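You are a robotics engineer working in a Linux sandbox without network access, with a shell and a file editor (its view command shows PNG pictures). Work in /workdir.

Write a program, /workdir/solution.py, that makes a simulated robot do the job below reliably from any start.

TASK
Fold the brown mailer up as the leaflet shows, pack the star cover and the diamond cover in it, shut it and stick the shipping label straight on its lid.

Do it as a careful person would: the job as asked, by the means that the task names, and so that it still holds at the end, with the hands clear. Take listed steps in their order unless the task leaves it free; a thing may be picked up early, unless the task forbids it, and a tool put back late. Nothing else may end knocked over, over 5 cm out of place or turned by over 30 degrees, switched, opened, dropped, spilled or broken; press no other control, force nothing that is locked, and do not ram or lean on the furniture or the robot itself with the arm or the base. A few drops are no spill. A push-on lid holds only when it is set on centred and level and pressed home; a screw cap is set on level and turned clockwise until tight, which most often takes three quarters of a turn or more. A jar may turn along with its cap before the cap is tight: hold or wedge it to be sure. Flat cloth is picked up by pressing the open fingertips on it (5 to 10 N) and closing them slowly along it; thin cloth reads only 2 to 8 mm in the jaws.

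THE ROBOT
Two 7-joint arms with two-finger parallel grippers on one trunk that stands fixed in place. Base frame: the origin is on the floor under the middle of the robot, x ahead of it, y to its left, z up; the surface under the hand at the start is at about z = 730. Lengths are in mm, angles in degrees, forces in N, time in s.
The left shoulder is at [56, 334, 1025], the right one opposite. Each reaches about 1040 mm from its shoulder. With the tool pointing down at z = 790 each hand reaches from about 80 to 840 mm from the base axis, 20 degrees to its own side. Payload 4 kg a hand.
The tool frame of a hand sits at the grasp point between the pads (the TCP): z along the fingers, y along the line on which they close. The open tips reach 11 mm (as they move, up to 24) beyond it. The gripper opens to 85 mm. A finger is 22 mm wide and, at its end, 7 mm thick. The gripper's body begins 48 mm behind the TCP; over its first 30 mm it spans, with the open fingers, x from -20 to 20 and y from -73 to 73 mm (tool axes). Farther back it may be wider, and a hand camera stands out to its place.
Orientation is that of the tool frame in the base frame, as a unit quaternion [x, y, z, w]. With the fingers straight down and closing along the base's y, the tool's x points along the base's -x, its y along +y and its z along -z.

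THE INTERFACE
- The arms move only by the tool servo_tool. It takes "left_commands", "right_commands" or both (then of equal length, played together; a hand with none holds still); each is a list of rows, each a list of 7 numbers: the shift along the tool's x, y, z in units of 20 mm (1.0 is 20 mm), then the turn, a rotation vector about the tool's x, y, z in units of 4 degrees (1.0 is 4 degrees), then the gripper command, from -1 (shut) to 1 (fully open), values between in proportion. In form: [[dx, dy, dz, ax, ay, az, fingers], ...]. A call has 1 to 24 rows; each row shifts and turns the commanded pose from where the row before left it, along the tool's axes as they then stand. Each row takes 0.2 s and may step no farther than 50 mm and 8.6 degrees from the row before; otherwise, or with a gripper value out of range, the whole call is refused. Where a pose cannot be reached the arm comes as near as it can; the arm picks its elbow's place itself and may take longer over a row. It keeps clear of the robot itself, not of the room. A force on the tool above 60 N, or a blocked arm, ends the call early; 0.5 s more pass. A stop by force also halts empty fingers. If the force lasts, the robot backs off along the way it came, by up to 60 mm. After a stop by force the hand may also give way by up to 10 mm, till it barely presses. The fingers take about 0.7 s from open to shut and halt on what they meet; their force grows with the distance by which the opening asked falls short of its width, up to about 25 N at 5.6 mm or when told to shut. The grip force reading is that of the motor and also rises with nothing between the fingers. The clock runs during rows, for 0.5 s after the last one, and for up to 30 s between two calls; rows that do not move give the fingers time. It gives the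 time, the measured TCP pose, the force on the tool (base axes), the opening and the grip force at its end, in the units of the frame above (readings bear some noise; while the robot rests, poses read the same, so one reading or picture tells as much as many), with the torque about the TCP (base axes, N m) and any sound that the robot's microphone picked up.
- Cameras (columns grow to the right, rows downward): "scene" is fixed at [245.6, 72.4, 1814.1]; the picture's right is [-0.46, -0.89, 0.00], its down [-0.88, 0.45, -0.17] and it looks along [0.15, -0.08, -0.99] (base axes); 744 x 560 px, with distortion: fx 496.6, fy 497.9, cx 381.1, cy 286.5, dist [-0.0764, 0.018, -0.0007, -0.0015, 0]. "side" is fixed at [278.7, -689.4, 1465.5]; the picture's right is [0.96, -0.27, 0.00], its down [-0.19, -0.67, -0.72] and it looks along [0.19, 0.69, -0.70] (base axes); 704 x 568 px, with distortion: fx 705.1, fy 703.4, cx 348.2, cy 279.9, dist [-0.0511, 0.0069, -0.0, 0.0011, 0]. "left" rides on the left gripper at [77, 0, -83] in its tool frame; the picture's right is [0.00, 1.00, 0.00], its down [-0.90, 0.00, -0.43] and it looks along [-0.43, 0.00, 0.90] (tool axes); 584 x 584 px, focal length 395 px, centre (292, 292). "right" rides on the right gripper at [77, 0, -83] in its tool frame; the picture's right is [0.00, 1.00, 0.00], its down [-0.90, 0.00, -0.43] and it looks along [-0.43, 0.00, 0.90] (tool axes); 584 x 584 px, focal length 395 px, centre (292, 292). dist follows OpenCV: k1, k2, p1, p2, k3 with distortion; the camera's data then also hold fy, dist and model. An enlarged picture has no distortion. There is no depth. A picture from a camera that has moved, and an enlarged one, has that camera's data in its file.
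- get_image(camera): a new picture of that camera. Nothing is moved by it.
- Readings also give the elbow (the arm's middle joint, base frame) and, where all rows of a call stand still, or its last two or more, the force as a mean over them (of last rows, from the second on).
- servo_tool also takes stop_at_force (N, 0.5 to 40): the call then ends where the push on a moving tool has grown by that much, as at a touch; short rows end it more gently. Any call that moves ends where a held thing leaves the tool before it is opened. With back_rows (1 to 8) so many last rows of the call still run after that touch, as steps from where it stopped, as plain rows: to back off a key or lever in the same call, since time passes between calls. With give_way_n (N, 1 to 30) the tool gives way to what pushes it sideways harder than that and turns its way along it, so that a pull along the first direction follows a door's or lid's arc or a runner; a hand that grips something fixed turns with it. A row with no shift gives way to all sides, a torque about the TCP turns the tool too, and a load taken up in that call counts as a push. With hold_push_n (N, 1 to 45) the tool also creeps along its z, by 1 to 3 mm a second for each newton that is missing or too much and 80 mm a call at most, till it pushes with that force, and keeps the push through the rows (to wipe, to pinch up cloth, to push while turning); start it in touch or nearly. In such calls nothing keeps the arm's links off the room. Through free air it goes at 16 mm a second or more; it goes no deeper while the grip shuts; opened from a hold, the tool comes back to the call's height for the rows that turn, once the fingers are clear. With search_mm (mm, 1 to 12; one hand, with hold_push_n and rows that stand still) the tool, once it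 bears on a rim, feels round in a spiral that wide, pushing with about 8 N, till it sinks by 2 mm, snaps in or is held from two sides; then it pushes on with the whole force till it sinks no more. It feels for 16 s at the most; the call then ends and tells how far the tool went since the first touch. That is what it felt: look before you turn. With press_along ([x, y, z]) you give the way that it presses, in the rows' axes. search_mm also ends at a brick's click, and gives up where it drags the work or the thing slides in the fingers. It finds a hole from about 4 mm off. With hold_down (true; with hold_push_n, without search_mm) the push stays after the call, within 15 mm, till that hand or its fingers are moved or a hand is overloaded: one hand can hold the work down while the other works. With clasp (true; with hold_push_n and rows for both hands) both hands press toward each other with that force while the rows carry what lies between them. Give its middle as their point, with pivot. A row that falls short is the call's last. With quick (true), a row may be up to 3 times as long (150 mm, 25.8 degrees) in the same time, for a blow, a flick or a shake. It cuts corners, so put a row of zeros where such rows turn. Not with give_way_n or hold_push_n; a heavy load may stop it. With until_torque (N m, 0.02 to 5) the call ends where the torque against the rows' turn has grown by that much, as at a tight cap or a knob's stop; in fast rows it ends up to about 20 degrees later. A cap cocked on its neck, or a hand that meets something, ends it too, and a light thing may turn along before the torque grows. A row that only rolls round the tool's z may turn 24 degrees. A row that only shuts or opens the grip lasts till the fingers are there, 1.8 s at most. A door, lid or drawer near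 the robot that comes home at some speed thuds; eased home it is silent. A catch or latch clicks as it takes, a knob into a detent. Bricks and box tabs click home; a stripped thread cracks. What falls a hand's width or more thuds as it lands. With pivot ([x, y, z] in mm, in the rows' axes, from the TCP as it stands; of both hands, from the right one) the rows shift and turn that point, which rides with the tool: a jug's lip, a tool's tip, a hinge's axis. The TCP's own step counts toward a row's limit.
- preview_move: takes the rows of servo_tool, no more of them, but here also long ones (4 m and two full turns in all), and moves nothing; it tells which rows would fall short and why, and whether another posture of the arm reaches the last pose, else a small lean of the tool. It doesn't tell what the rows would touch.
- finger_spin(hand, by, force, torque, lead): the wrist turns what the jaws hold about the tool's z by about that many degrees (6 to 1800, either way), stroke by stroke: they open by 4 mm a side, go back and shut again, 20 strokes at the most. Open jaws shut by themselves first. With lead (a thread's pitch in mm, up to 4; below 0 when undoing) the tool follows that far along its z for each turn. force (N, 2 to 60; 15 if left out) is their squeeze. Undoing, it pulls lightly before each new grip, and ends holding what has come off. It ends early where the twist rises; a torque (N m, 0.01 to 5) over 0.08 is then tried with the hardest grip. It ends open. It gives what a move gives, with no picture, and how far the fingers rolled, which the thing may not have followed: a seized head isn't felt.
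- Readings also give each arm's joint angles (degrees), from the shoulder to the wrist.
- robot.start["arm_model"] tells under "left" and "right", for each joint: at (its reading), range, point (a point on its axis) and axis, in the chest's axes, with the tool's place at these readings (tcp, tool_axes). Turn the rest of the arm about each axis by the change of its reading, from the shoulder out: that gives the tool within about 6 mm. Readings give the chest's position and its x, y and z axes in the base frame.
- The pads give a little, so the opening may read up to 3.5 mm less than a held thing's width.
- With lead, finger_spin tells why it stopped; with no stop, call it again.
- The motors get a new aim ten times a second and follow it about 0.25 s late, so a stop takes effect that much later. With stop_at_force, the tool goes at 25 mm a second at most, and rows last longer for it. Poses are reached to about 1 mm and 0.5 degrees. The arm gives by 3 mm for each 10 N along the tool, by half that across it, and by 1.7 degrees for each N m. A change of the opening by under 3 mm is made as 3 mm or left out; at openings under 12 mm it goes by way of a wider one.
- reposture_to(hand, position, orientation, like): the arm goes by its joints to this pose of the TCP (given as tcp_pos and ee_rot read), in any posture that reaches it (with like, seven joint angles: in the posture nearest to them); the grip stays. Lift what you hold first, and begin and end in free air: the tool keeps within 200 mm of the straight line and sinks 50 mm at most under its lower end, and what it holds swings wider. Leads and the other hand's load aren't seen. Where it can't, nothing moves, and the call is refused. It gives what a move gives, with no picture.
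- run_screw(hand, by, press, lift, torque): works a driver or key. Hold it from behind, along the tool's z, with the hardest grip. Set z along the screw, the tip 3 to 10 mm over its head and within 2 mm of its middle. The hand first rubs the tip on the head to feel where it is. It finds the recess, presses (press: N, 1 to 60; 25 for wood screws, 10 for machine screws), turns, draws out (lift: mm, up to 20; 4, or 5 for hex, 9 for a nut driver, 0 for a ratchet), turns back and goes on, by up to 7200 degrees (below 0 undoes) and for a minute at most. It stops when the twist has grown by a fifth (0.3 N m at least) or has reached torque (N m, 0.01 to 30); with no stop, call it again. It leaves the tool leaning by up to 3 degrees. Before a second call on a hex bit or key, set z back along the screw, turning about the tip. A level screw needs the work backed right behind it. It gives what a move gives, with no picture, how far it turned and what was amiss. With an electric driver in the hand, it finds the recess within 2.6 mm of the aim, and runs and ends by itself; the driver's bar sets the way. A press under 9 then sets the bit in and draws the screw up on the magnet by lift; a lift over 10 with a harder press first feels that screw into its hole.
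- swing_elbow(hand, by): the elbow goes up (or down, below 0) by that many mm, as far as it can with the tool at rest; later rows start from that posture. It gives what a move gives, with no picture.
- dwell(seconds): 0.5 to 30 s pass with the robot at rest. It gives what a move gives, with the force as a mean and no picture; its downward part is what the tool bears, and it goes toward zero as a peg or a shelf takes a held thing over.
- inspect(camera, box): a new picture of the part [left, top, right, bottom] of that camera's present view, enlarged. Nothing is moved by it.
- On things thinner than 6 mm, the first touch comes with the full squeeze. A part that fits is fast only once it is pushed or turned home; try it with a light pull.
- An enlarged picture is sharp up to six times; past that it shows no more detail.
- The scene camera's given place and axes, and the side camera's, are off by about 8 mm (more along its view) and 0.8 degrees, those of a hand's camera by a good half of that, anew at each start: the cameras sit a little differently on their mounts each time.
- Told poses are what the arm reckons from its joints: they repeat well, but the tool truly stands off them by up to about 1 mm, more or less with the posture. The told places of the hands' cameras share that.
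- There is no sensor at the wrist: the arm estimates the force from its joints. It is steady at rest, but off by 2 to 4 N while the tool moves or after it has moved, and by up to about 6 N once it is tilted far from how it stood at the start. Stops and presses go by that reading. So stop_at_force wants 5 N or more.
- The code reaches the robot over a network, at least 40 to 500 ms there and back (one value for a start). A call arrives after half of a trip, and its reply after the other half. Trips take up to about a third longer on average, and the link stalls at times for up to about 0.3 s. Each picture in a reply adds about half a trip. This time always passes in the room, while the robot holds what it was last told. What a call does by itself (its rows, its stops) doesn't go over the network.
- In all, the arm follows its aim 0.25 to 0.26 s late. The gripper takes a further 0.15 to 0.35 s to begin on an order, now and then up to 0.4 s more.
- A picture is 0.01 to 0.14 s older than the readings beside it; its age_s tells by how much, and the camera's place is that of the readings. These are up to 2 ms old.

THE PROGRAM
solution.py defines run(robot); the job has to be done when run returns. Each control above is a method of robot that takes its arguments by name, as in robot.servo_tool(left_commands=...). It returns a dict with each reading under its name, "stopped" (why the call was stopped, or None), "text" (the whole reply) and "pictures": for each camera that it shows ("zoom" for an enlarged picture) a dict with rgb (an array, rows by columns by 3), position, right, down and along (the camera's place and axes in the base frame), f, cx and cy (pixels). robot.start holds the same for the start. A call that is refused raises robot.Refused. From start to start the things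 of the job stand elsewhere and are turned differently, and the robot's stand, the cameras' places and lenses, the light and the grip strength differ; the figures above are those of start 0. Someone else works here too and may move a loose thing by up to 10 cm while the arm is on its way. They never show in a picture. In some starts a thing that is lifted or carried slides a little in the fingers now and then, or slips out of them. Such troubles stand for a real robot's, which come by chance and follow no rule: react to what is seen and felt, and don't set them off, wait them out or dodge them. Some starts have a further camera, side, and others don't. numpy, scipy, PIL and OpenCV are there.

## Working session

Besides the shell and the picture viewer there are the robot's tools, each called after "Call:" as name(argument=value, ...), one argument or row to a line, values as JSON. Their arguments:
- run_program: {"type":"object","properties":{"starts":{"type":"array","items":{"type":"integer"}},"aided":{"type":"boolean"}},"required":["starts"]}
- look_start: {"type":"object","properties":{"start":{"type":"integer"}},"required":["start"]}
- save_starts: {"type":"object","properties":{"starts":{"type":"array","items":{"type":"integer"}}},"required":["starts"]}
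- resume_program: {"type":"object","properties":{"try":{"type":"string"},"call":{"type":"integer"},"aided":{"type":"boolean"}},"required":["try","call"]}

Start 0 reads:
time_s: 0.0
left_tcp_pos: [496.9, 320.7, 1043.9]
left_ee_rot: [-0.002, 1.0, 0.0, 0.0]
left_contact_force: [0.0, 0.0, 0.0]
left_wrist_torque: [0.0, 0.0, 0.0]
left_gripper_width: 85.2
left_gripper_force: 0.0
left_joint angles: [-41.4, 37.4, -77.3, 83.4, 36.4, 87.6, 145.3]
left_elbow: [241.0, 504.0, 1362.9]
right_tcp_pos: [510.7, -185.1, 981.9]
right_ee_rot: [0.0, 1.0, 0.002, 0.001]
right_contact_force: [0.0, 0.0, 0.0]
right_wrist_torque: [0.0, 0.0, 0.0]
right_gripper_width: 85.2
right_gripper_force: 0.1
right_joint angles: [-11.1, 33.0, -47.4, 84.8, 24.6, 72.9, 141.2]
right_elbow: [280.0, -379.9, 1380.1]
chest position: [-0.0, -0.2, 1024.8]
chest axes: [[1.0, 0.0004, 0.0], [-0.0004, 1.0, 0.0], [0.0, 0.0, 1.0]]
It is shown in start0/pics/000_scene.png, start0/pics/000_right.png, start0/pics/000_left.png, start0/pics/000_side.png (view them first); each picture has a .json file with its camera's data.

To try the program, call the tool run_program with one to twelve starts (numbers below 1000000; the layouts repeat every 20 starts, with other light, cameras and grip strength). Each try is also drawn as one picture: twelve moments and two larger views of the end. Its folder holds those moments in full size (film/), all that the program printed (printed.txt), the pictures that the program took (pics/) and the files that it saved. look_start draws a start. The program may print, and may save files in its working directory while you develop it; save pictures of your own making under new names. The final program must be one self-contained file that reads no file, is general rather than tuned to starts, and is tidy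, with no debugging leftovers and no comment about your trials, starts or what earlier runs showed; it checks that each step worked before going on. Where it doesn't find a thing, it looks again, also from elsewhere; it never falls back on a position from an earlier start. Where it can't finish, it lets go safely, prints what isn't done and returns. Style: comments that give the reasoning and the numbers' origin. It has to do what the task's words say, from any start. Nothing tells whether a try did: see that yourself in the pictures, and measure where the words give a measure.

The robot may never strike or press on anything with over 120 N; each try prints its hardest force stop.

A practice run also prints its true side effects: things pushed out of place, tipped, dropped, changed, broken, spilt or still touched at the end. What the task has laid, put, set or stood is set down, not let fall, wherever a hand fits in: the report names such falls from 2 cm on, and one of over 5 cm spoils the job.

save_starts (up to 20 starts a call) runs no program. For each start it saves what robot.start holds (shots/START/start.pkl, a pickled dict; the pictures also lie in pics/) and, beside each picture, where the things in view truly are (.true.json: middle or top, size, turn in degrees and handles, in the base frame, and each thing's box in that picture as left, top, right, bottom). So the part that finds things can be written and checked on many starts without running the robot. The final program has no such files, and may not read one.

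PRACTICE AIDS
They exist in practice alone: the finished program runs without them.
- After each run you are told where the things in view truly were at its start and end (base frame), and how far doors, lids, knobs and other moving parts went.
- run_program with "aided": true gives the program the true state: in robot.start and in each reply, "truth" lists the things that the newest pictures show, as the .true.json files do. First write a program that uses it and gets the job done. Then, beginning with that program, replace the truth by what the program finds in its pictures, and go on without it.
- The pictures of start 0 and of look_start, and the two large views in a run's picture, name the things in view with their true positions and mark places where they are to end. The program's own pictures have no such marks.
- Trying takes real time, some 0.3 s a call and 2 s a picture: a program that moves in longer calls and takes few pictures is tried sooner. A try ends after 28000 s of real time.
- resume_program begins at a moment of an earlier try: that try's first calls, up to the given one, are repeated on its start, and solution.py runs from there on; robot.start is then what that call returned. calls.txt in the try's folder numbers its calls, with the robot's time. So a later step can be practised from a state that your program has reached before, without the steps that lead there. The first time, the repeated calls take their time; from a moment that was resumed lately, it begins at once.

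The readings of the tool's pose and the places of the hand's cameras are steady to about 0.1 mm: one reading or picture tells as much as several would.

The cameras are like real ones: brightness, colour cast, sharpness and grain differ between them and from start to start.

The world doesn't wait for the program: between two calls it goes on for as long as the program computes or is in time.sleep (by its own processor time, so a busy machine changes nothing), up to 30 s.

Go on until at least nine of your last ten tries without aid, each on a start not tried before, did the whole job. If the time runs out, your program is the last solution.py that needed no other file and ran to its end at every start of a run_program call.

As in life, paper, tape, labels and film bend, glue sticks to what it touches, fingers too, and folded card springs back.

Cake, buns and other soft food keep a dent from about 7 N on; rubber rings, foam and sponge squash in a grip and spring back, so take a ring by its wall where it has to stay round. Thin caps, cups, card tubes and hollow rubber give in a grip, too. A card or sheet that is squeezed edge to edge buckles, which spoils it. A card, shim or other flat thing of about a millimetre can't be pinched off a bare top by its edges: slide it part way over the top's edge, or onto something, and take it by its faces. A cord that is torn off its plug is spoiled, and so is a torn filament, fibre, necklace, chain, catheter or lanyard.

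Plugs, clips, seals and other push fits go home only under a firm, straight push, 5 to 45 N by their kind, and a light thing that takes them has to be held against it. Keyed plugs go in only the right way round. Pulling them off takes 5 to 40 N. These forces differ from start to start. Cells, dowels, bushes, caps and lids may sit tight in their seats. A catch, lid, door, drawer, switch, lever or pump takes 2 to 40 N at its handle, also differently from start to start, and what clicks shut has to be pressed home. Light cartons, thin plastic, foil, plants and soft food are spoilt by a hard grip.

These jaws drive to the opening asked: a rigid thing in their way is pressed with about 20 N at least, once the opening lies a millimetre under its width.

```bash
cd /workdir && ls -laR . | head -50 && cat start0/pics/*.json; nproc; free -g; python3 -V
```

```text
.:
total 16
drwxr-xr-x  4 agent agent 4096 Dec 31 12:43 .
drwxr-xr-x 22 root  root  4096 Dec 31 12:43 ..
drwxr-xr-x  2 agent agent 4096 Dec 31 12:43 pics
drwxr-xr-x  3 agent agent 4096 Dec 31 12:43 start0

./pics:
total 8
drwxr-xr-x 2 agent agent 4096 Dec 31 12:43 .
drwxr-xr-x 4 agent agent 4096 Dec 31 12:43 ..

./start0:
total 12
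drwxr-xr-x 3 agent agent 4096 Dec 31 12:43 .
drwxr-xr-x 4 agent agent 4096 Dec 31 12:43 ..
drwxr-xr-x 2 agent agent 4096 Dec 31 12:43 pics

./start0/pics:
total 1920
drwxr-xr-x 2 agent agent   4096 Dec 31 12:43 .
drwxr-xr-x 3 agent agent   4096 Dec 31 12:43 ..
-rw-r--r-- 1 agent agent    193 Jan  1  1970 000_left.json
-rw-r--r-- 1 agent agent 370306 Jan  1  1970 000_left.png
-rw-r--r-- 1 agent agent    194 Jan  1  1970 000_right.json
-rw-r--r-- 1 agent agent 413605 Jan  1  1970 000_right.png
-rw-r--r-- 1 agent agent    275 Jan  1  1970 000_scene.json
-rw-r--r-- 1 agent agent 532354 Jan  1  1970 000_scene.png
-rw-r--r-- 1 agent agent    273 Jan  1  1970 000_side.json
-rw-r--r-- 1 agent agent 618922 Jan  1  1970 000_side.png
{"position": [420.6, 322.1, 1127.2], "right": [-0.0011, 1.0, -0.0007], "down": [0.902, 0.0013, 0.4317], "along": [0.4317, -0.0001, -0.902], "f": 395.1, "cx": 292.0, "cy": 292.0, "age_s": 0.016}{"position": [433.1, -185.6, 1063.9], "right": [0.0011, 1.0, 0.0032], "down": [0.9018, -0.0025, 0.4321], "along": [0.4321, 0.0024, -0.9018], "f": 395.1, "cx": 292.0, "cy": 292.0, "age_s": 0.019}{"position": [245.6, 72.4, 1814.1], "right": [-0.4578, -0.8891, 0.0], "down": [-0.8764, 0.4512, -0.1683], "along": [0.1497, -0.0771, -0.9857], "f": 496.6, "cx": 381.1, "cy": 286.5, "fy": 497.9, "dist": [-0.0764, 0.018, -0.0007, -0.0015, 0], "model": "radial", "age_s": 0.036}{"position": [278.7, -689.4, 1465.5], "right": [0.9632, -0.2688, 0.0], "down": [-0.1878, -0.6729, -0.7155], "along": [0.1923, 0.6892, -0.6986], "f": 705.1, "cx": 348.2, "cy": 279.9, "fy": 703.4, "dist": [-0.0511, 0.0069, -0.0, 0.0011, 0], "model": "radial", "age_s": 0.046}2
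               total        used        free      shared  buff/cache   available
Mem:               3           0           3           0           0           3
Swap:              0           0           0
Python 3.13.15
```

View /workdir/start0/pics/000_scene.png

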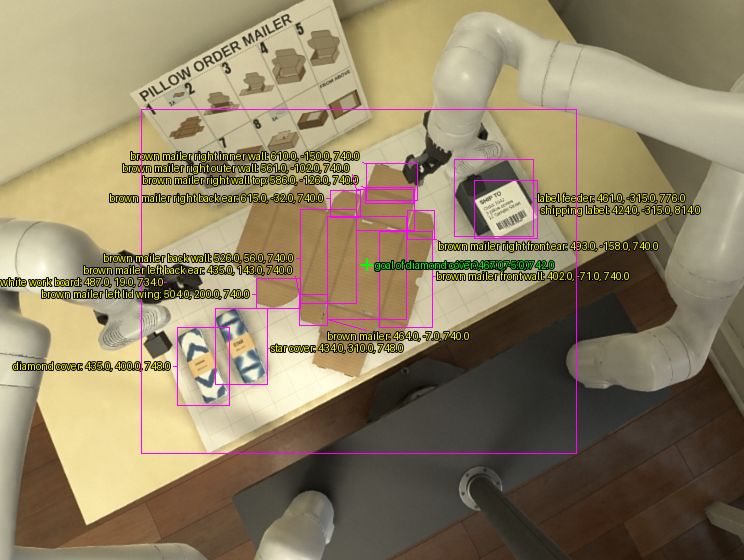

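View /workdir/start0/pics/000_right.png

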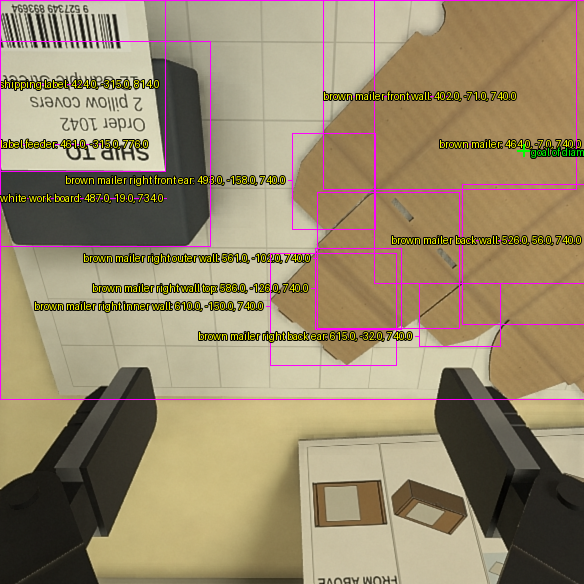

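View /workdir/start0/pics/000_left.png

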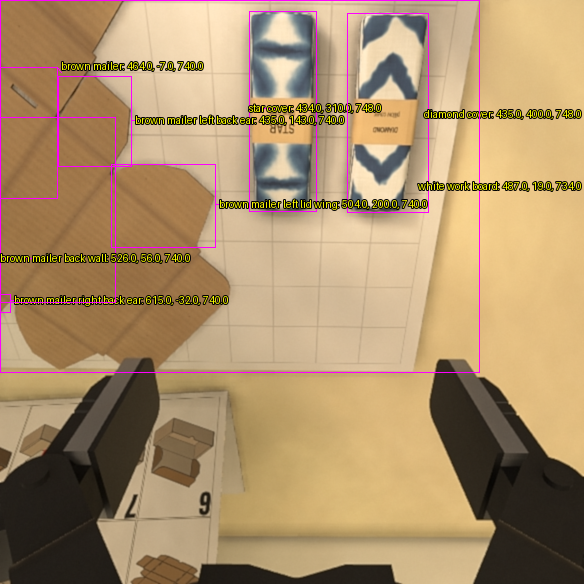

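View /workdir/start0/pics/000_side.png

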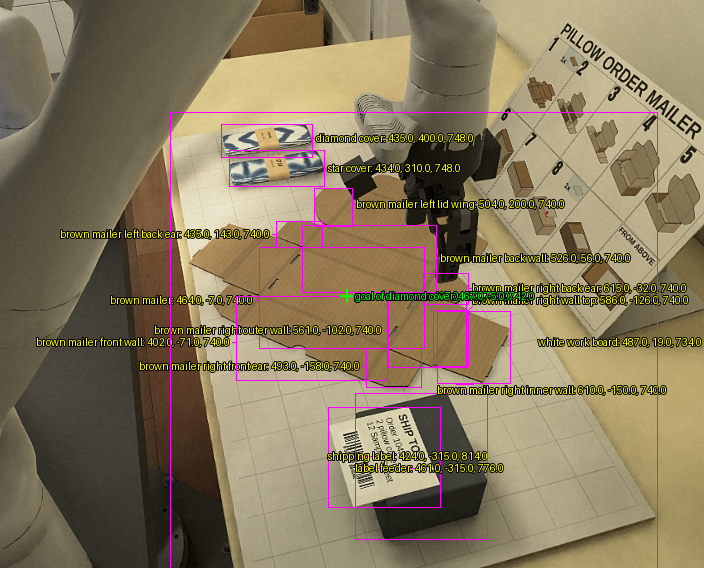

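Call:
save_starts(
  starts=[0,1,2,3,4,5,6,7,8,9,10,11,12,13,14,15,16,17,18,19],
)

```text
shots/0: start.pkl, pics/000_scene.true.json, pics/000_right.true.json, pics/000_left.true.json, pics/000_side.true.json
shots/1: start.pkl, pics/000_scene.true.json, pics/000_right.true.json, pics/000_left.true.json, pics/000_side.true.json
shots/2: start.pkl, pics/000_scene.true.json, pics/000_right.true.json, pics/000_left.true.json, pics/000_side.true.json
shots/3: start.pkl, pics/000_scene.true.json, pics/000_right.true.json, pics/000_left.true.json, pics/000_side.true.json
shots/4: start.pkl, pics/000_scene.true.json, pics/000_right.true.json, pics/000_left.true.json, pics/000_side.true.json
shots/5: start.pkl, pics/000_scene.true.json, pics/000_right.true.json, pics/000_left.true.json, pics/000_side.true.json
shots/6: start.pkl, pics/000_scene.true.json, pics/000_right.true.json, pics/000_left.true.json, pics/000_side.true.json
shots/7: start.pkl, pics/000_scene.true.json, pics/000_right.true.json, pics/000_left.true.json, pics/000_side.true.json
shots/8: start.pkl, pics/000_scene.true.json, pics/000_right.true.json, pics/000_left.true.json, pics/000_side.true.json
shots/9: start.pkl, pics/000_scene.true.json, pics/000_right.true.json, pics/000_left.true.json, pics/000_side.true.json
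shots/10: start.pkl, pics/000_scene.true.json, pics/000_right.true.json, pics/000_left.true.json, pics/000_side.true.json
shots/11: start.pkl, pics/000_scene.true.json, pics/000_right.true.json, pics/000_left.true.json, pics/000_side.true.json
shots/12: start.pkl, pics/000_scene.true.json, pics/000_right.true.json, pics/000_left.true.json, pics/000_side.true.json
shots/13: start.pkl, pics/000_scene.true.json, pics/000_right.true.json, pics/000_left.true.json, pics/000_side.true.json
shots/14: start.pkl, pics/000_scene.true.json, pics/000_right.true.json, pics/000_left.true.json, pics/000_side.true.json
shots/15: start.pkl, pics/000_scene.true.json, pics/000_right.true.json, pics/000_left.true.json, pics/000_side.true.json
shots/16: start.pkl, pics/000_scene.true.json, pics/000_right.true.json, pics/000_left.true.json, pics/000_side.true.json
shots/17: start.pkl, pics/000_scene.true.json, pics/000_right.true.json, pics/000_left.true.json, pics/000_side.true.json
shots/18: start.pkl, pics/000_scene.true.json, pics/000_right.true.json, pics/000_left.true.json, pics/000_side.true.json
shots/19: start.pkl, pics/000_scene.true.json, pics/000_right.true.json, pics/000_left.true.json, pics/000_side.true.json
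```

```bash
cd /workdir && ls shots/0 shots/0/pics; cat shots/0/pics/000_scene.true.json; echo; python3 -c "
import pickle
d=pickle.load(open('shots/0/start.pkl','rb'))
for k,v in d.items():
    if k=='pictures':
        for c,p in v.items(): print(c,{a:(b if a!='rgb' else b.shape) for a,b in p.items()})
    else: print(k,repr(v))
"; pip list 2>/dev/null
```

```text
shots/0:
pics
start.pkl

shots/0/pics:
000_left.json
000_left.png
000_left.true.json
000_right.json
000_right.png
000_right.true.json
000_scene.json
000_scene.png
000_scene.true.json
000_side.json
000_side.png
000_side.true.json
{"time_s": 0.0, "things": [{"name": "brown mailer", "centre": [464.0, -7.0, 740.0], "size": [206.0, 115.0, 3.0], "yaw": -44.0, "tilt": 0, "foot_top_z": [739.0, 742.0], "box": [327, 216, 406, 319]}, {"name": "star cover", "centre": [434.0, 310.0, 748.0], "size": [54.0, 160.0, 19.0], "yaw": -90.0, "tilt": 0, "foot_top_z": [739.0, 758.0], "box": [215, 308, 267, 384]}, {"name": "brown mailer inside", "top": [467.0, -5.0, 742.0], "size": [162.0, 88.0], "yaw": -44.0}, {"name": "diamond cover", "centre": [435.0, 400.0, 748.0], "size": [54.0, 160.0, 19.0], "yaw": -90.0, "tilt": 0, "foot_top_z": [739.0, 758.0], "box": [177, 327, 229, 405]}, {"name": "shipping label", "centre": [424.0, -315.0, 814.0], "size": [100.0, 92.0, 0.0], "yaw": -90.0, "tilt": 0, "foot_top_z": [813.0, 815.0], "box": [474, 180, 537, 238]}, {"name": "brown mailer right front ear", "centre": [493.0, -158.0, 740.0], "handles": [[510.0, -169.0, 740.0]], "moves": "turns", "axis": [-0.7, -0.72, 0.0], "pivot": [473.0, -141.0, 740.0], "now": -0.0, "shut_open": [90.0, 0.0], "box": [407, 210, 434, 239]}, {"name": "label feeder", "centre": [461.0, -315.0, 776.0], "size": [120.0, 118.0, 75.0], "yaw": -90.0, "tilt": 0, "foot_top_z":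 [739.0, 814.0], "box": [454, 159, 533, 236]}, {"name": "brown mailer right wall top", "centre": [586.0, -126.0, 740.0], "moves": "turns", "axis": [-0.7, -0.72, 0.0], "pivot": [583.0, -123.0, 740.0], "now": 0.0, "shut_open": [90.0, 0.0], "box": [365, 187, 413, 203]}, {"name": "brown mailer right outer wall", "centre": [561.0, -102.0, 740.0], "moves": "turns", "axis": [-0.7, -0.72, 0.0], "pivot": [538.0, -79.0, 740.0], "now": -0.0, "shut_open": [90.0, 0.0], "box": [356, 189, 414, 230]}, {"name": "brown mailer right inner wall", "centre": [610.0, -150.0, 740.0], "handles": [[627.0, -166.0, 740.0]], "moves": "turns", "axis": [-0.7, -0.72, 0.0], "pivot": [588.0, -128.0, 740.0], "now": 0.0, "shut_open": [90.0, 0.0], "box": [366, 163, 417, 200]}, {"name": "brown mailer front wall", "centre": [402.0, -71.0, 740.0], "moves": "turns", "axis": [-0.72, 0.7, 0.0], "pivot": [424.0, -49.0, 740.0], "now": 0.0, "shut_open": [90.0, 0.0], "box": [379, 231, 432, 327]}, {"name": "brown mailer right back ear", "centre": [615.0, -32.0, 740.0], "handles": [[626.0, -49.0, 740.0]], "moves": "turns", "axis": [-0.7, -0.72, 0.0], "pivot": [598.0, -13.0, 740.0], "now": 0.0, "shut_open": [90.0, 0.0], "box": [330, 190, 360, 217]}, {"name": "white work board", "centre": [487.0, 19.0, 734.0], "size": [900.0, 450.0, 9.0], "yaw": -90.0, "tilt": 0, "foot_top_z": [730.0, 739.0], "box": [141, 109, 576, 453]}, {"name": "brown mailer left lid wing", "centre": [504.0, 200.0, 740.0], "handles": [[496.0, 224.0, 740.0]], "moves": "turns", "axis": [0.7, 0.72, 0.0], "pivot": [520.0, 182.0, 740.0], "now": 0.0, "shut_open": [90.0, 0.0], "box": [256, 278, 300, 308]}, {"name": "brown mailer back wall", "centre": [526.0, 56.0, 740.0], "moves": "turns", "axis": [0.72, -0.7, 0.0], "pivot": [504.0, 34.0, 740.0], "now": -0.0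, "shut_open": [90.0, 0.0], "box": [300, 209, 356, 303]}, {"name": "brown mailer left back ear", "centre": [435.0, 143.0, 740.0], "handles": [[418.0, 154.0, 740.0]], "moves": "turns", "axis": [0.7, 0.72, 0.0], "pivot": [455.0, 127.0, 740.0], "now": 0.0, "shut_open": [90.0, 0.0], "box": [299, 294, 327, 325]}]}
stopped None
text 'time_s: 0.0\nleft_tcp_pos: [496.9, 320.7, 1043.9]\nleft_ee_rot: [-0.002, 1.0, 0.0, 0.0]\nleft_contact_force: [0.0, 0.0, 0.0]\nleft_wrist_torque: [0.0, 0.0, 0.0]\nleft_gripper_width: 85.2\nleft_gripper_force: 0.0\nleft_joint angles: [-41.4, 37.4, -77.3, 83.4, 36.4, 87.6, 145.3]\nleft_elbow: [241.0, 504.0, 1362.9]\nright_tcp_pos: [510.7, -185.1, 981.9]\nright_ee_rot: [0.0, 1.0, 0.002, 0.001]\nright_contact_force: [0.0, 0.0, 0.0]\nright_wrist_torque: [0.0, 0.0, 0.0]\nright_gripper_width: 85.2\nright_gripper_force: 0.1\nright_joint angles: [-11.1, 33.0, -47.4, 84.8, 24.6, 72.9, 141.2]\nright_elbow: [280.0, -379.9, 1380.1]\nchest position: [-0.0, -0.2, 1024.8]\nchest axes: [[1.0, 0.0004, 0.0], [-0.0004, 1.0, 0.0], [0.0, 0.0, 1.0]]'
time_s 0.0
left_tcp_pos [496.9, 320.7, 1043.9]
left_ee_rot [-0.002, 1.0, 0.0, 0.0]
left_contact_force [0.0, 0.0, 0.0]
left_wrist_torque [0.0, 0.0, 0.0]
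left_gripper_width 85.2
left_gripper_force 0.0
left_joint angles [-41.4, 37.4, -77.3, 83.4, 36.4, 87.6, 145.3]
left_elbow [241.0, 504.0, 1362.9]
right_tcp_pos [510.7, -185.1, 981.9]
right_ee_rot [0.0, 1.0, 0.002, 0.001]
right_contact_force [0.0, 0.0, 0.0]
right_wrist_torque [0.0, 0.0, 0.0]
right_gripper_width 85.2
right_gripper_force 0.1
right_joint angles [-11.1, 33.0, -47.4, 84.8, 24.6, 72.9, 141.2]
right_elbow [280.0, -379.9, 1380.1]
chest position [-0.0, -0.2, 1024.8]
chest axes [[1.0, 0.0004, 0.0], [-0.0004, 1.0, 0.0], [0.0, 0.0, 1.0]]
scene {'position': array([ 245.6,   72.4, 1814.1]), 'right': array([-0.4578, -0.8891,  0.    ]), 'down': array([-0.8764,  0.4512, -0.1683]), 'along': array([ 0.1497, -0.0771, -0.9857]), 'f': 496.6, 'cx': 381.1, 'cy': 286.5, 'fy': 497.9, 'dist': array([-0.0764,  0.018 , -0.0007, -0.0015,  0.    ]), 'model': 'radial', 'age_s': 0.036, 'rgb': (560, 744, 3)}
right {'position': array([ 433.1, -185.6, 1063.9]), 'right': array([0.0011, 1.    , 0.0032]), 'down': array([ 0.9018, -0.0025,  0.4321]), 'along': array([ 0.4321,  0.0024, -0.9018]), 'f': 395.1, 'cx': 292.0, 'cy': 292.0, 'age_s': 0.019, 'rgb': (584, 584, 3)}
left {'position': array([ 420.6,  322.1, 1127.2]), 'right': array([-1.1e-03,  1.0e+00, -7.0e-04]), 'down': array([0.902 , 0.0013, 0.4317]), 'along': array([ 4.317e-01, -1.000e-04, -9.020e-01]), 'f': 395.1, 'cx': 292.0, 'cy': 292.0, 'age_s': 0.016, 'rgb': (584, 584, 3)}
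side {'position': array([ 278.7, -689.4, 1465.5]), 'right': array([ 0.9632, -0.2688,  0.    ]), 'down': array([-0.1878, -0.6729, -0.7155]), 'along': array([ 0.1923,  0.6892, -0.6986]), 'f': 705.1, 'cx': 348.2, 'cy': 279.9, 'fy': 703.4, 'dist': array([-0.0511,  0.0069, -0.    ,  0.0011,  0.    ]), 'model': 'radial', 'age_s': 0.046, 'rgb': (568, 704, 3)}
arm_model {'left': {'at': [-41.38, 37.4, -77.31, 83.44, 36.37, 87.56, 145.31], 'range': [[-175.0, 175.0], [-126.0, 126.0], [-175.0, 175.0], [2.0, 145.0], [-175.0, 175.0], [-117.0, 117.0], [-175.0, 175.0]], 'point': [[60.0, 330.0, -128.4], [56.4, 334.0, 0.0], [148.1, 423.3, 167.1], [241.2, 503.4, 338.0], [409.9, 381.0, 333.1], [497.0, 320.8, 328.7], [497.0, 320.6, 161.2]], 'axis': [[0.0, 0.0, -1.0], [-0.661, 0.7504, 0.0], [0.4558, 0.4015, 0.7944], [0.4363, 0.6771, -0.5926], [0.8228, -0.5668, -0.0418], [0.5673, 0.8235, -0.0002], [0.0005, -0.0005, -1.0]], 'slides': [False, False, False, False, False, False, False], 'tcp': [497.1, 320.5, 19.2], 'tool_axes': [[-1.0, -0.0023, -0.0005], [-0.0023, 1.0, -0.0005], [0.0005, -0.0005, -1.0]]}, 'right': {'at': [-11.07, 32.98, -47.36, 84.76, 24.63, 72.92, 141.16], 'range': [[-175.0, 175.0], [-126.0, 126.0], [-175.0, 175.0], [2.0, 145.0], [-175.0, 175.0], [-117.0, 117.0], [-175.0, 175.0]], 'point': [[60.0, -330.0, -128.4], [59.0, -335.3, 0.0], [170.1, -363.5, 176.5], [279.5, -380.5, 355.5], [431.7, -250.3, 297.5], [510.5, -186.6, 266.7], [510.6, -185.8, 99.2]], 'axis': [[0.0, 0.0, 1.0], [0.192, 0.9814, 0.0], [-0.5343, 0.1046, -0.8388], [-0.4755, 0.7833, 0.4005], [-0.7447, -0.6007, 0.2907], [-0.6274, 0.7787, 0.0019], [-0.0013, -0.0034, 1.0]], 'slides': [False, False, False, False, False, False, False], 'tcp': [510.8, -185.4, -42.8], 'tool_axes': [[-1.0, -0.0003, -0.0013], [-0.0003, 1.0, 0.0034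], [0.0013, 0.0034, -1.0]]}}
```

View /workdir/shots/0/pics/000_scene.png

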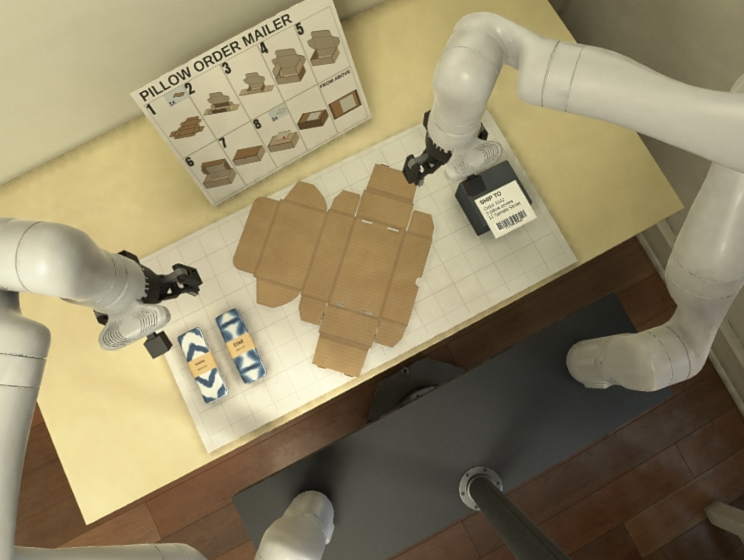

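```bash
cd /workdir && cat > /tmp/m.py <<'E'
import json,glob,pickle,numpy as np
from PIL import Image
ims=[]
for s in range(20):
    th={}
    for f in glob.glob(f'shots/{s}/pics/*.true.json'):
        for t in json.load(open(f))['things']: th[t['name']]=t
    print(s)
    for n,t in th.items():
        if 'moves' not in t: print('   ',n,t.get('centre',t.get('top')),t.get('size'),t.get('yaw'))
    d=pickle.load(open(f'shots/{s}/start.pkl','rb'))
    print('   ',d['chest position'],d['left_tcp_pos'],d['right_tcp_pos'],list(d['pictures']),d['pictures']['scene']['position'])
    ims.append(Image.open(f'shots/{s}/pics/000_scene.png').resize((496,373)))
for k in range(2):
    M=Image.new('RGB',(496*4,373*3))
    for i,im in enumerate(ims[k*10:k*10+10]): M.paste(im,((i%4)*496,(i//4)*373))
    M.save(f'/tmp/m{k}.png')
E
python3 /tmp/m.py; pip list 2>&1 | head -40; python3 -c "import cv2,scipy,numpy;print(cv2.__version__,scipy.__version__,numpy.__version__)"; python3 -c "import mujoco"; python3 -c "import matplotlib"; which gcc g++ cc clang
```

```text
0
    brown mailer [464.0, -7.0, 740.0] [206.0, 115.0, 3.0] -44.0
    star cover [434.0, 310.0, 748.0] [54.0, 160.0, 19.0] -90.0
    brown mailer inside [467.0, -5.0, 742.0] [162.0, 88.0] -44.0
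    diamond cover [435.0, 400.0, 748.0] [54.0, 160.0, 19.0] -90.0
    shipping label [424.0, -315.0, 814.0] [100.0, 92.0, 0.0] -90.0
    label feeder [461.0, -315.0, 776.0] [120.0, 118.0, 75.0] -90.0
    white work board [487.0, 19.0, 734.0] [900.0, 450.0, 9.0] -90.0
    [-0.0, -0.2, 1024.8] [496.9, 320.7, 1043.9] [510.7, -185.1, 981.9] ['scene', 'right', 'left', 'side'] [ 245.6   72.4 1814.1]
1
    brown mailer [497.0, 68.0, 740.0] [206.0, 115.0, 3.0] -90.0
    star cover [525.0, 358.0, 748.0] [54.0, 160.0, 19.0] -90.0
    brown mailer inside [501.0, 68.0, 742.0] [162.0, 88.0] -90.0
    diamond cover [525.0, 448.0, 748.0] [54.0, 160.0, 19.0] -90.0
    shipping label [523.0, -267.0, 814.0] [100.0, 92.0, 0.0] -90.0
    label feeder [560.0, -267.0, 776.0] [120.0, 118.0, 75.0] -90.0
    [0.1, -0.1, 1024.7] [520.6, 347.3, 1023.7] [454.0, -72.9, 1026.6] ['scene', 'right', 'left', 'side'] [ 604.9   11.7 1828.1]
2
    brown mailer [349.0, 9.0, 740.0] [206.0, 115.0, 3.0] -90.0
    star cover [379.0, 299.0, 748.0] [54.0, 160.0, 19.0] -90.0
    brown mailer inside [353.0, 9.0, 742.0] [162.0, 88.0] -90.0
    diamond cover [379.0, 389.0, 748.0] [54.0, 160.0, 19.0] -90.0
    shipping label [373.0, -326.0, 814.0] [100.0, 92.0, 0.0] -90.0
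    [-0.1, -0.2, 1024.7] [471.4, 270.4, 1032.7] [445.2, -114.0, 1083.6] ['scene', 'right', 'left', 'side'] [ 230.4  133.2 1819.9]
3
    brown mailer [447.0, -30.0, 740.0] [206.0, 115.0, 3.0] -90.0
    star cover [477.0, 260.0, 748.0] [54.0, 160.0, 19.0] -90.0
    brown mailer inside [451.0, -30.0, 742.0] [162.0, 88.0] -90.0
    diamond cover [477.0, 350.0, 748.0] [54.0, 160.0, 19.0] -90.0
    shipping label [471.0, -365.0, 814.0] [100.0, 92.0, 0.0] -90.0
    white work board [532.0, -30.0, 734.0] [900.0, 450.0, 9.0] -90.0
    [0.0, 0.1, 1024.7] [508.7, 191.6, 986.0] [525.9, -133.6, 988.4] ['scene', 'right', 'left', 'side'] [ 305.8   60.8 1810.5]
4
    brown mailer [499.0, -167.0, 740.0] [206.0, 115.0, 3.0] -91.0
    star cover [533.0, 123.0, 748.0] [54.0, 160.0, 19.0] -91.0
    brown mailer inside [503.0, -167.0, 742.0] [162.0, 88.0] -91.0
    diamond cover [534.0, 213.0, 748.0] [54.0, 160.0, 19.0] -91.0
    shipping label [519.0, -502.0, 814.0] [100.0, 92.0, 0.0] -91.0
    label feeder [556.0, -502.0, 776.0] [120.0, 118.0, 75.0] -91.0
    [-0.0, -0.0, 1024.8] [456.6, 54.8, 1005.6] [490.5, -371.7, 998.6] ['scene', 'right', 'left', 'side'] [ 382.4 -256.4 1812.3]
5
    brown mailer [545.0, -111.0, 740.0] [206.0, 115.0, 3.0] 145.0
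    star cover [482.0, 147.0, 748.0] [54.0, 160.0, 19.0] -90.0
    brown mailer inside [543.0, -114.0, 742.0] [162.0, 88.0] 145.0
    diamond cover [483.0, 237.0, 748.0] [54.0, 160.0, 19.0] -90.0
    shipping label [471.0, -478.0, 814.0] [100.0, 92.0, 0.0] -90.0
    label feeder [508.0, -478.0, 776.0] [120.0, 118.0, 75.0] -90.0
    white work board [535.0, -143.0, 734.0] [900.0, 450.0, 9.0] -90.0
    [0.2, 0.1, 1024.9] [445.5, 113.6, 1073.8] [532.6, -331.4, 993.0] ['scene', 'right', 'left', 'side'] [ 201.7  -38.7 1786.6]
6
    brown mailer [451.0, -106.0, 740.0] [206.0, 115.0, 3.0] -90.0
    star cover [481.0, 184.0, 748.0] [54.0, 160.0, 19.0] -90.0
    brown mailer inside [455.0, -106.0, 742.0] [162.0, 88.0] -90.0
    diamond cover [481.0, 274.0, 748.0] [54.0, 160.0, 19.0] -90.0
    shipping label [476.0, -441.0, 814.0] [100.0, 92.0, 0.0] -90.0
    label feeder [513.0, -441.0, 776.0] [120.0, 118.0, 75.0] -90.0
    [-0.1, -0.0, 1024.8] [448.7, 104.1, 1083.2] [452.2, -301.6, 1032.3] ['scene', 'right', 'left', 'side'] [ 572.  -215.2 1840. ]
7
    brown mailer [554.0, -1.0, 740.0] [206.0, 115.0, 3.0] -90.0
    star cover [585.0, 289.0, 748.0] [54.0, 160.0, 19.0] -90.0
    brown mailer inside [558.0, -1.0, 742.0] [162.0, 88.0] -90.0
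    diamond cover [585.0, 379.0, 748.0] [54.0, 160.0, 19.0] -90.0
    shipping label [577.0, -336.0, 814.0] [100.0, 92.0, 0.0] -90.0
    [-0.2, -0.0, 1024.8] [491.0, 231.3, 1022.2] [448.2, -101.3, 1042.6] ['scene', 'right', 'left', 'side'] [ 397.6  -84.  1809.4]
8
    brown mailer [444.0, -65.0, 740.0] [206.0, 115.0, 3.0] -90.0
    star cover [476.0, 225.0, 748.0] [54.0, 160.0, 19.0] -90.0
    brown mailer inside [448.0, -65.0, 742.0] [162.0, 88.0] -90.0
    diamond cover [476.0, 315.0, 748.0] [54.0, 160.0, 19.0] -90.0
    shipping label [467.0, -400.0, 814.0] [100.0, 92.0, 0.0] -90.0
    label feeder [504.0, -400.0, 776.0] [120.0, 118.0, 75.0] -90.0
    white work board [529.0, -65.0, 734.0] [900.0, 450.0, 9.0] -90.0
    [-0.1, 0.1, 1024.8] [489.2, 236.9, 1051.2] [484.6, -246.1, 1019.2] ['scene', 'right', 'left', 'side'] [  16.8 -134.2 2078.3]
9
    brown mailer [493.0, -130.0, 740.0] [206.0, 115.0, 3.0] -90.0
    star cover [523.0, 160.0, 748.0] [54.0, 160.0, 19.0] -90.0
    brown mailer inside [497.0, -130.0, 742.0] [162.0, 88.0] -90.0
    diamond cover [523.0, 250.0, 748.0] [54.0, 160.0, 19.0] -90.0
    shipping label [517.0, -465.0, 814.0] [100.0, 92.0, 0.0] -90.0
    white work board [578.0, -130.0, 734.0] [900.0, 450.0, 9.0] -90.0
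    [0.1, 0.0, 1024.8] [524.7, 139.4, 1023.6] [480.7, -252.4, 1014.7] ['scene', 'right', 'left', 'side'] [ 211.4  -34.5 1767. ]
10
    brown mailer [444.0, -40.0, 740.0] [206.0, 115.0, 3.0] -90.0
    star cover [476.0, 249.0, 748.0] [54.0, 160.0, 19.0] -90.0
    brown mailer inside [448.0, -41.0, 742.0] [162.0, 88.0] -90.0
    diamond cover [477.0, 339.0, 748.0] [54.0, 160.0, 19.0] -90.0
    shipping label [465.0, -376.0, 814.0] [100.0, 92.0, 0.0] -90.0
    white work board [529.0, -41.0, 734.0] [900.0, 450.0, 9.0] -90.0
    label feeder [502.0, -376.0, 776.0] [120.0, 118.0, 75.0] -90.0
    [-0.0, 0.0, 1024.7] [474.7, 264.8, 1044.8] [521.2, -153.8, 1019.9] ['scene', 'right', 'left', 'side'] [ 346.     3.1 1830.7]
11
    brown mailer [443.0, -80.0, 740.0] [206.0, 115.0, 3.0] -90.0
    star cover [473.0, 210.0, 748.0] [54.0, 160.0, 19.0] -90.0
    brown mailer inside [447.0, -80.0, 742.0] [162.0, 88.0] -90.0
    diamond cover [473.0, 300.0, 748.0] [54.0, 160.0, 19.0] -90.0
    shipping label [467.0, -415.0, 814.0] [100.0, 92.0, 0.0] -90.0
    label feeder [504.0, -415.0, 776.0] [120.0, 118.0, 75.0] -90.0
    [0.1, -0.0, 1024.7] [516.8, 166.9, 997.5] [463.8, -283.9, 1080.5] ['scene', 'right', 'left', 'side'] [ 171.9 -153.2 1766.2]
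12
    brown mailer [395.0, 74.0, 740.0] [206.0, 115.0, 3.0] -90.0
    star cover [425.0, 364.0, 748.0] [54.0, 160.0, 19.0] -90.0
    brown mailer inside [399.0, 74.0, 742.0] [162.0, 88.0] -90.0
    diamond cover [425.0, 454.0, 748.0] [54.0, 160.0, 19.0] -90.0
    shipping label [418.0, -261.0, 814.0] [100.0, 92.0, 0.0] -90.0
    white work board [480.0, 74.0, 734.0] [900.0, 450.0, 9.0] -90.0
    label feeder [455.0, -261.0, 776.0] [120.0, 118.0, 75.0] -90.0
    [-0.1, -0.1, 1024.6] [516.6, 496.7, 1020.4] [455.7, -61.1, 976.4] ['scene', 'right', 'left', 'side'] [  80.9   99.4 1752. ]
13
    brown mailer [397.0, -23.0, 740.0] [206.0, 115.0, 3.0] -89.0
    star cover [422.0, 268.0, 748.0] [54.0, 160.0, 19.0] -89.0
    brown mailer inside [401.0, -23.0, 742.0] [162.0, 88.0] -89.0
    diamond cover [421.0, 358.0, 748.0] [54.0, 160.0, 19.0] -89.0
    shipping label [426.0, -357.0, 814.0] [100.0, 92.0, 0.0] -89.0
    label feeder [463.0, -357.0, 776.0] [120.0, 118.0, 75.0] -89.0
    [0.1, 0.0, 1024.7] [503.7, 205.7, 1042.5] [505.4, -200.5, 1019.9] ['scene', 'right', 'left', 'side'] [ 112.   133.7 2147. ]
14
    brown mailer [394.0, 6.0, 740.0] [206.0, 115.0, 3.0] -89.0
    star cover [421.0, 296.0, 748.0] [54.0, 160.0, 19.0] -89.0
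    brown mailer inside [398.0, 6.0, 742.0] [162.0, 88.0] -89.0
    diamond cover [420.0, 386.0, 748.0] [54.0, 160.0, 19.0] -89.0
    shipping label [421.0, -329.0, 814.0] [100.0, 92.0, 0.0] -89.0
    white work board [479.0, 7.0, 734.0] [900.0, 450.0, 9.0] -89.0
    label feeder [458.0, -328.0, 776.0] [120.0, 118.0, 75.0] -89.0
    [0.1, -0.1, 1024.9] [468.3, 275.3, 1078.6] [529.4, -122.7, 1012.7] ['scene', 'right', 'left', 'side'] [ 280.9  192.2 1798.2]
15
    brown mailer [441.0, 15.0, 740.0] [206.0, 115.0, 3.0] -90.0
    star cover [469.0, 305.0, 748.0] [54.0, 160.0, 19.0] -90.0
    brown mailer inside [445.0, 15.0, 742.0] [162.0, 88.0] -90.0
    diamond cover [468.0, 395.0, 748.0] [54.0, 160.0, 19.0] -90.0
    shipping label [467.0, -320.0, 814.0] [100.0, 92.0, 0.0] -90.0
    white work board [526.0, 16.0, 734.0] [900.0, 450.0, 9.0] -90.0
    label feeder [504.0, -319.0, 776.0] [120.0, 118.0, 75.0] -90.0
    [0.1, -0.1, 1024.9] [475.9, 359.3, 1084.6] [449.1, -98.7, 1032.7] ['scene', 'right', 'left', 'side'] [ 358.2  -90.7 1811.4]
16
    brown mailer [539.0, -26.0, 740.0] [206.0, 115.0, 3.0] -90.0
    star cover [570.0, 264.0, 748.0] [54.0, 160.0, 19.0] -90.0
    brown mailer inside [543.0, -26.0, 742.0] [162.0, 88.0] -90.0
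    diamond cover [571.0, 354.0, 748.0] [54.0, 160.0, 19.0] -90.0
    shipping label [562.0, -361.0, 814.0] [100.0, 92.0, 0.0] -90.0
    label feeder [599.0, -361.0, 776.0] [120.0, 118.0, 75.0] -90.0
    [0.0, -0.0, 1024.8] [477.9, 258.4, 1069.1] [493.2, -228.5, 1012.9] ['scene', 'right', 'left', 'side'] [ 309.2 -391.2 2092.2]
17
    brown mailer [409.0, 63.0, 740.0] [206.0, 115.0, 3.0] -113.0
    star cover [421.0, 351.0, 748.0] [54.0, 160.0, 19.0] -90.0
    brown mailer inside [412.0, 62.0, 742.0] [162.0, 88.0] -113.0
    diamond cover [421.0, 441.0, 748.0] [54.0, 160.0, 19.0] -90.0
    shipping label [416.0, -274.0, 814.0] [100.0, 92.0, 0.0] -90.0
    label feeder [453.0, -274.0, 776.0] [120.0, 118.0, 75.0] -90.0
    white work board [477.0, 61.0, 734.0] [900.0, 450.0, 9.0] -90.0
    [0.2, -0.2, 1024.9] [512.3, 361.5, 998.3] [534.5, -99.4, 975.8] ['scene', 'right', 'left', 'side'] [ 258.6  141.1 1831.4]
18
    brown mailer [392.0, -45.0, 740.0] [206.0, 115.0, 3.0] -90.0
    star cover [424.0, 245.0, 748.0] [54.0, 160.0, 19.0] -90.0
    brown mailer inside [396.0, -45.0, 742.0] [162.0, 88.0] -90.0
    diamond cover [425.0, 335.0, 748.0] [54.0, 160.0, 19.0] -90.0
    shipping label [414.0, -380.0, 814.0] [100.0, 92.0, 0.0] -90.0
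    label feeder [451.0, -380.0, 776.0] [120.0, 118.0, 75.0] -90.0
    white work board [477.0, -46.0, 734.0] [900.0, 450.0, 9.0] -90.0
    [-0.1, -0.1, 1024.8] [418.2, 193.3, 1078.4] [496.5, -221.9, 1024.3] ['scene', 'right', 'left', 'side'] [ 128.   -65.9 1788.7]
19
    brown mailer [390.0, 37.0, 740.0] [206.0, 115.0, 3.0] -90.0
    star cover [420.0, 327.0, 748.0] [54.0, 160.0, 19.0] -90.0
    brown mailer inside [394.0, 37.0, 742.0] [162.0, 88.0] -90.0
    diamond cover [420.0, 417.0, 748.0] [54.0, 160.0, 19.0] -90.0
    shipping label [413.0, -298.0, 814.0] [100.0, 92.0, 0.0] -90.0
    label feeder [450.0, -298.0, 776.0] [120.0, 118.0, 75.0] -90.0
    white work board [475.0, 37.0, 734.0] [900.0, 450.0, 9.0] -90.0
    [-0.0, 0.0, 1024.7] [498.4, 380.9, 1018.9] [523.5, -145.1, 993.2] ['scene', 'right', 'left', 'side'] [ 276.1  -31.8 1826.9]
bash: line 40: pip: command not found
4.12.0 1.16.1 2.3.5Traceback (most recent call last):
  File "<string>", line 1, in <module>
    import matplotlib
ModuleNotFoundError: No module named 'matplotlib'
which: no gcc in (/usr/local/sbin:/usr/local/bin:/usr/sbin:/usr/bin:/sbin:/bin)
which: no g++ in (/usr/local/sbin:/usr/local/bin:/usr/sbin:/usr/bin:/sbin:/bin)
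which: no cc in (/usr/local/sbin:/usr/local/bin:/usr/sbin:/usr/bin:/sbin:/bin)
which: no clang in (/usr/local/sbin:/usr/local/bin:/usr/sbin:/usr/bin:/sbin:/bin)
```

View /tmp/m0.png

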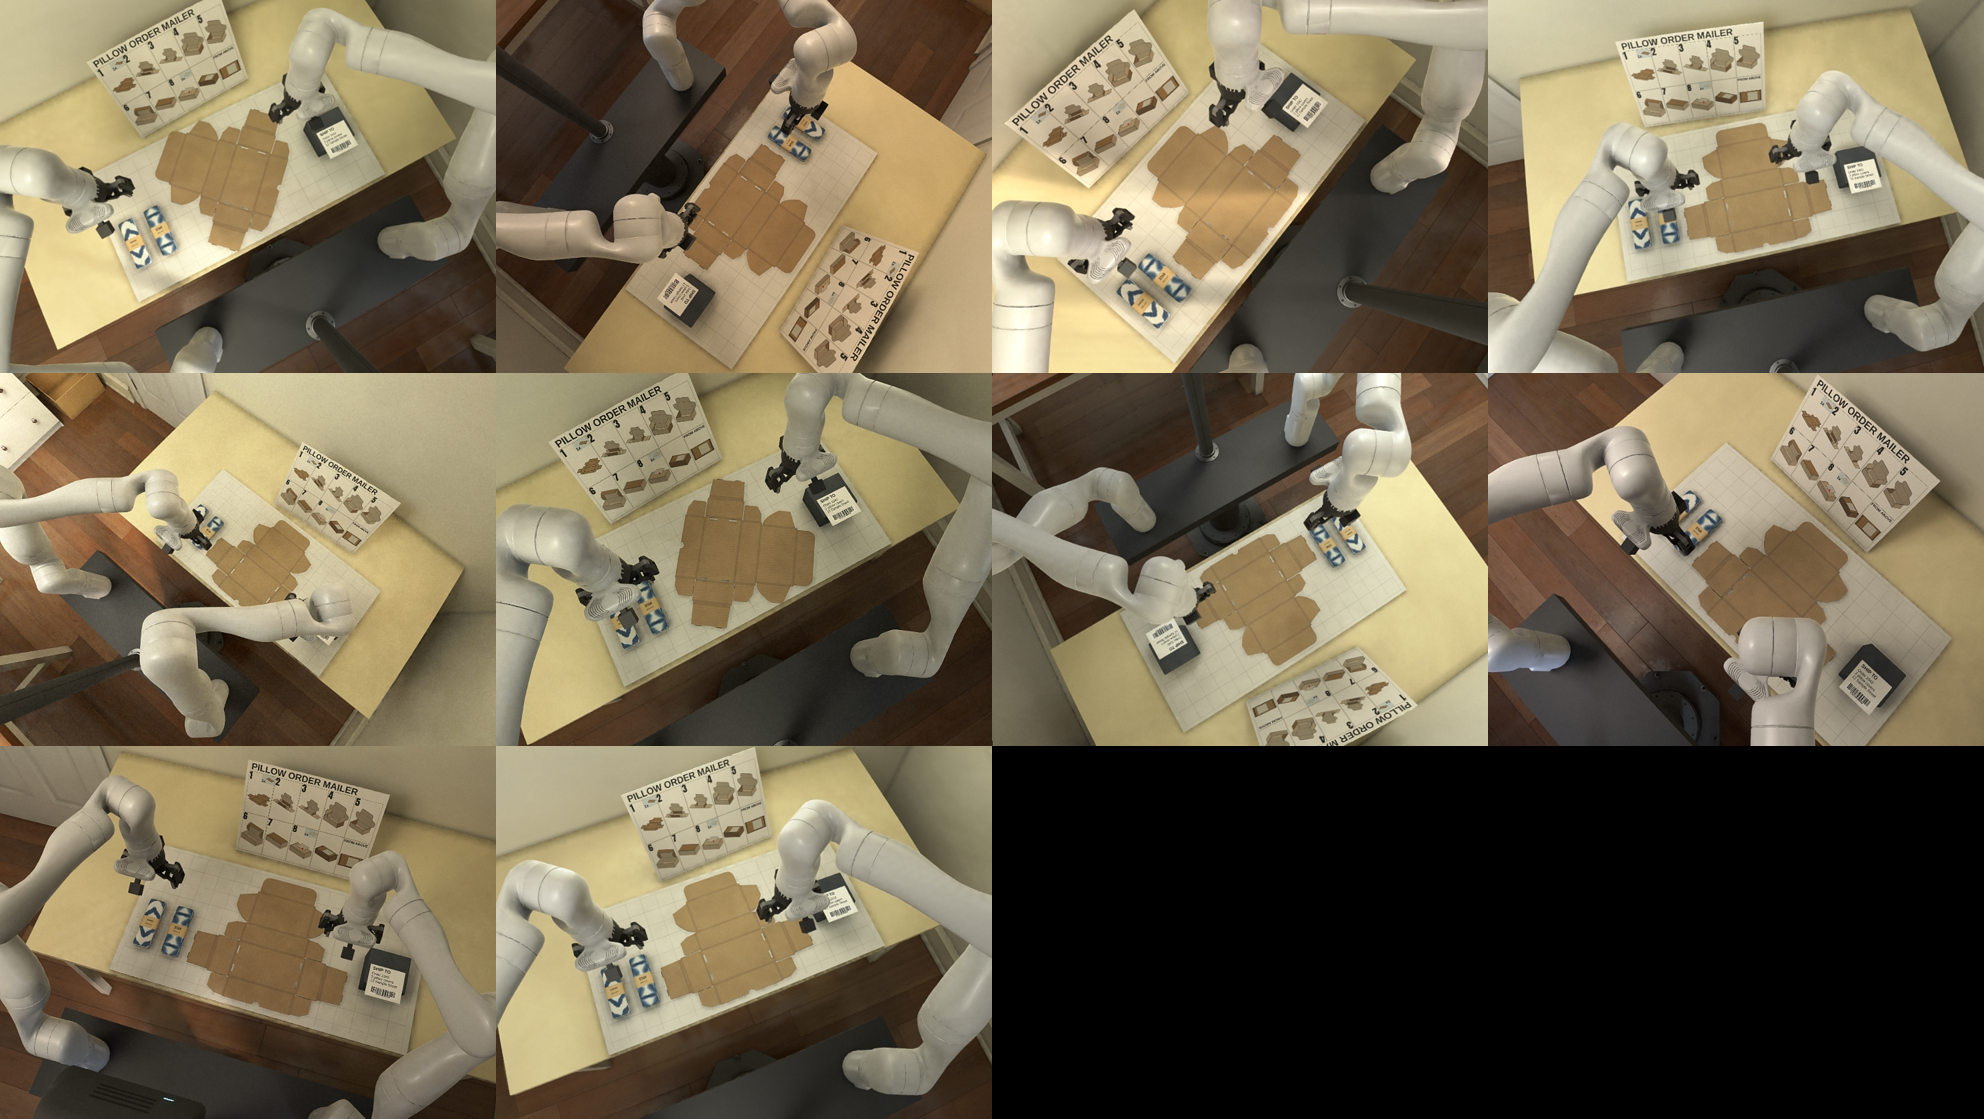

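```bash
cd /workdir && python3 -c "
import pkgutil,sys
print(sorted(m.name for m in pkgutil.iter_modules() if 'site-packages' in str(m.module_finder)))"; python3 -c "import mujoco; print(mujoco.__version__)"
cat > solution.py <<'E'
import numpy as np
def run(robot):
    print([t['name'] for t in robot.start.get('truth',[])])
    for box in ([190,25,420,195],[195,55,290,125],[260,45,350,120],[330,40,420,115],[200,115,290,190],[270,110,350,180],[335,100,420,175],[290,170,530,400],[510,200,610,300],[200,280,300,380]):
        r=robot.inspect(camera='scene',box=box)
    print(r['text'])
E
```

```text
['OpenGL', 'PIL', 'absl', 'etils', 'fsspec', 'glfw', 'importlib_resources', 'mujoco', 'numpy', 'scipy', 'typing_extensions', 'zipp']
3.10.0
```

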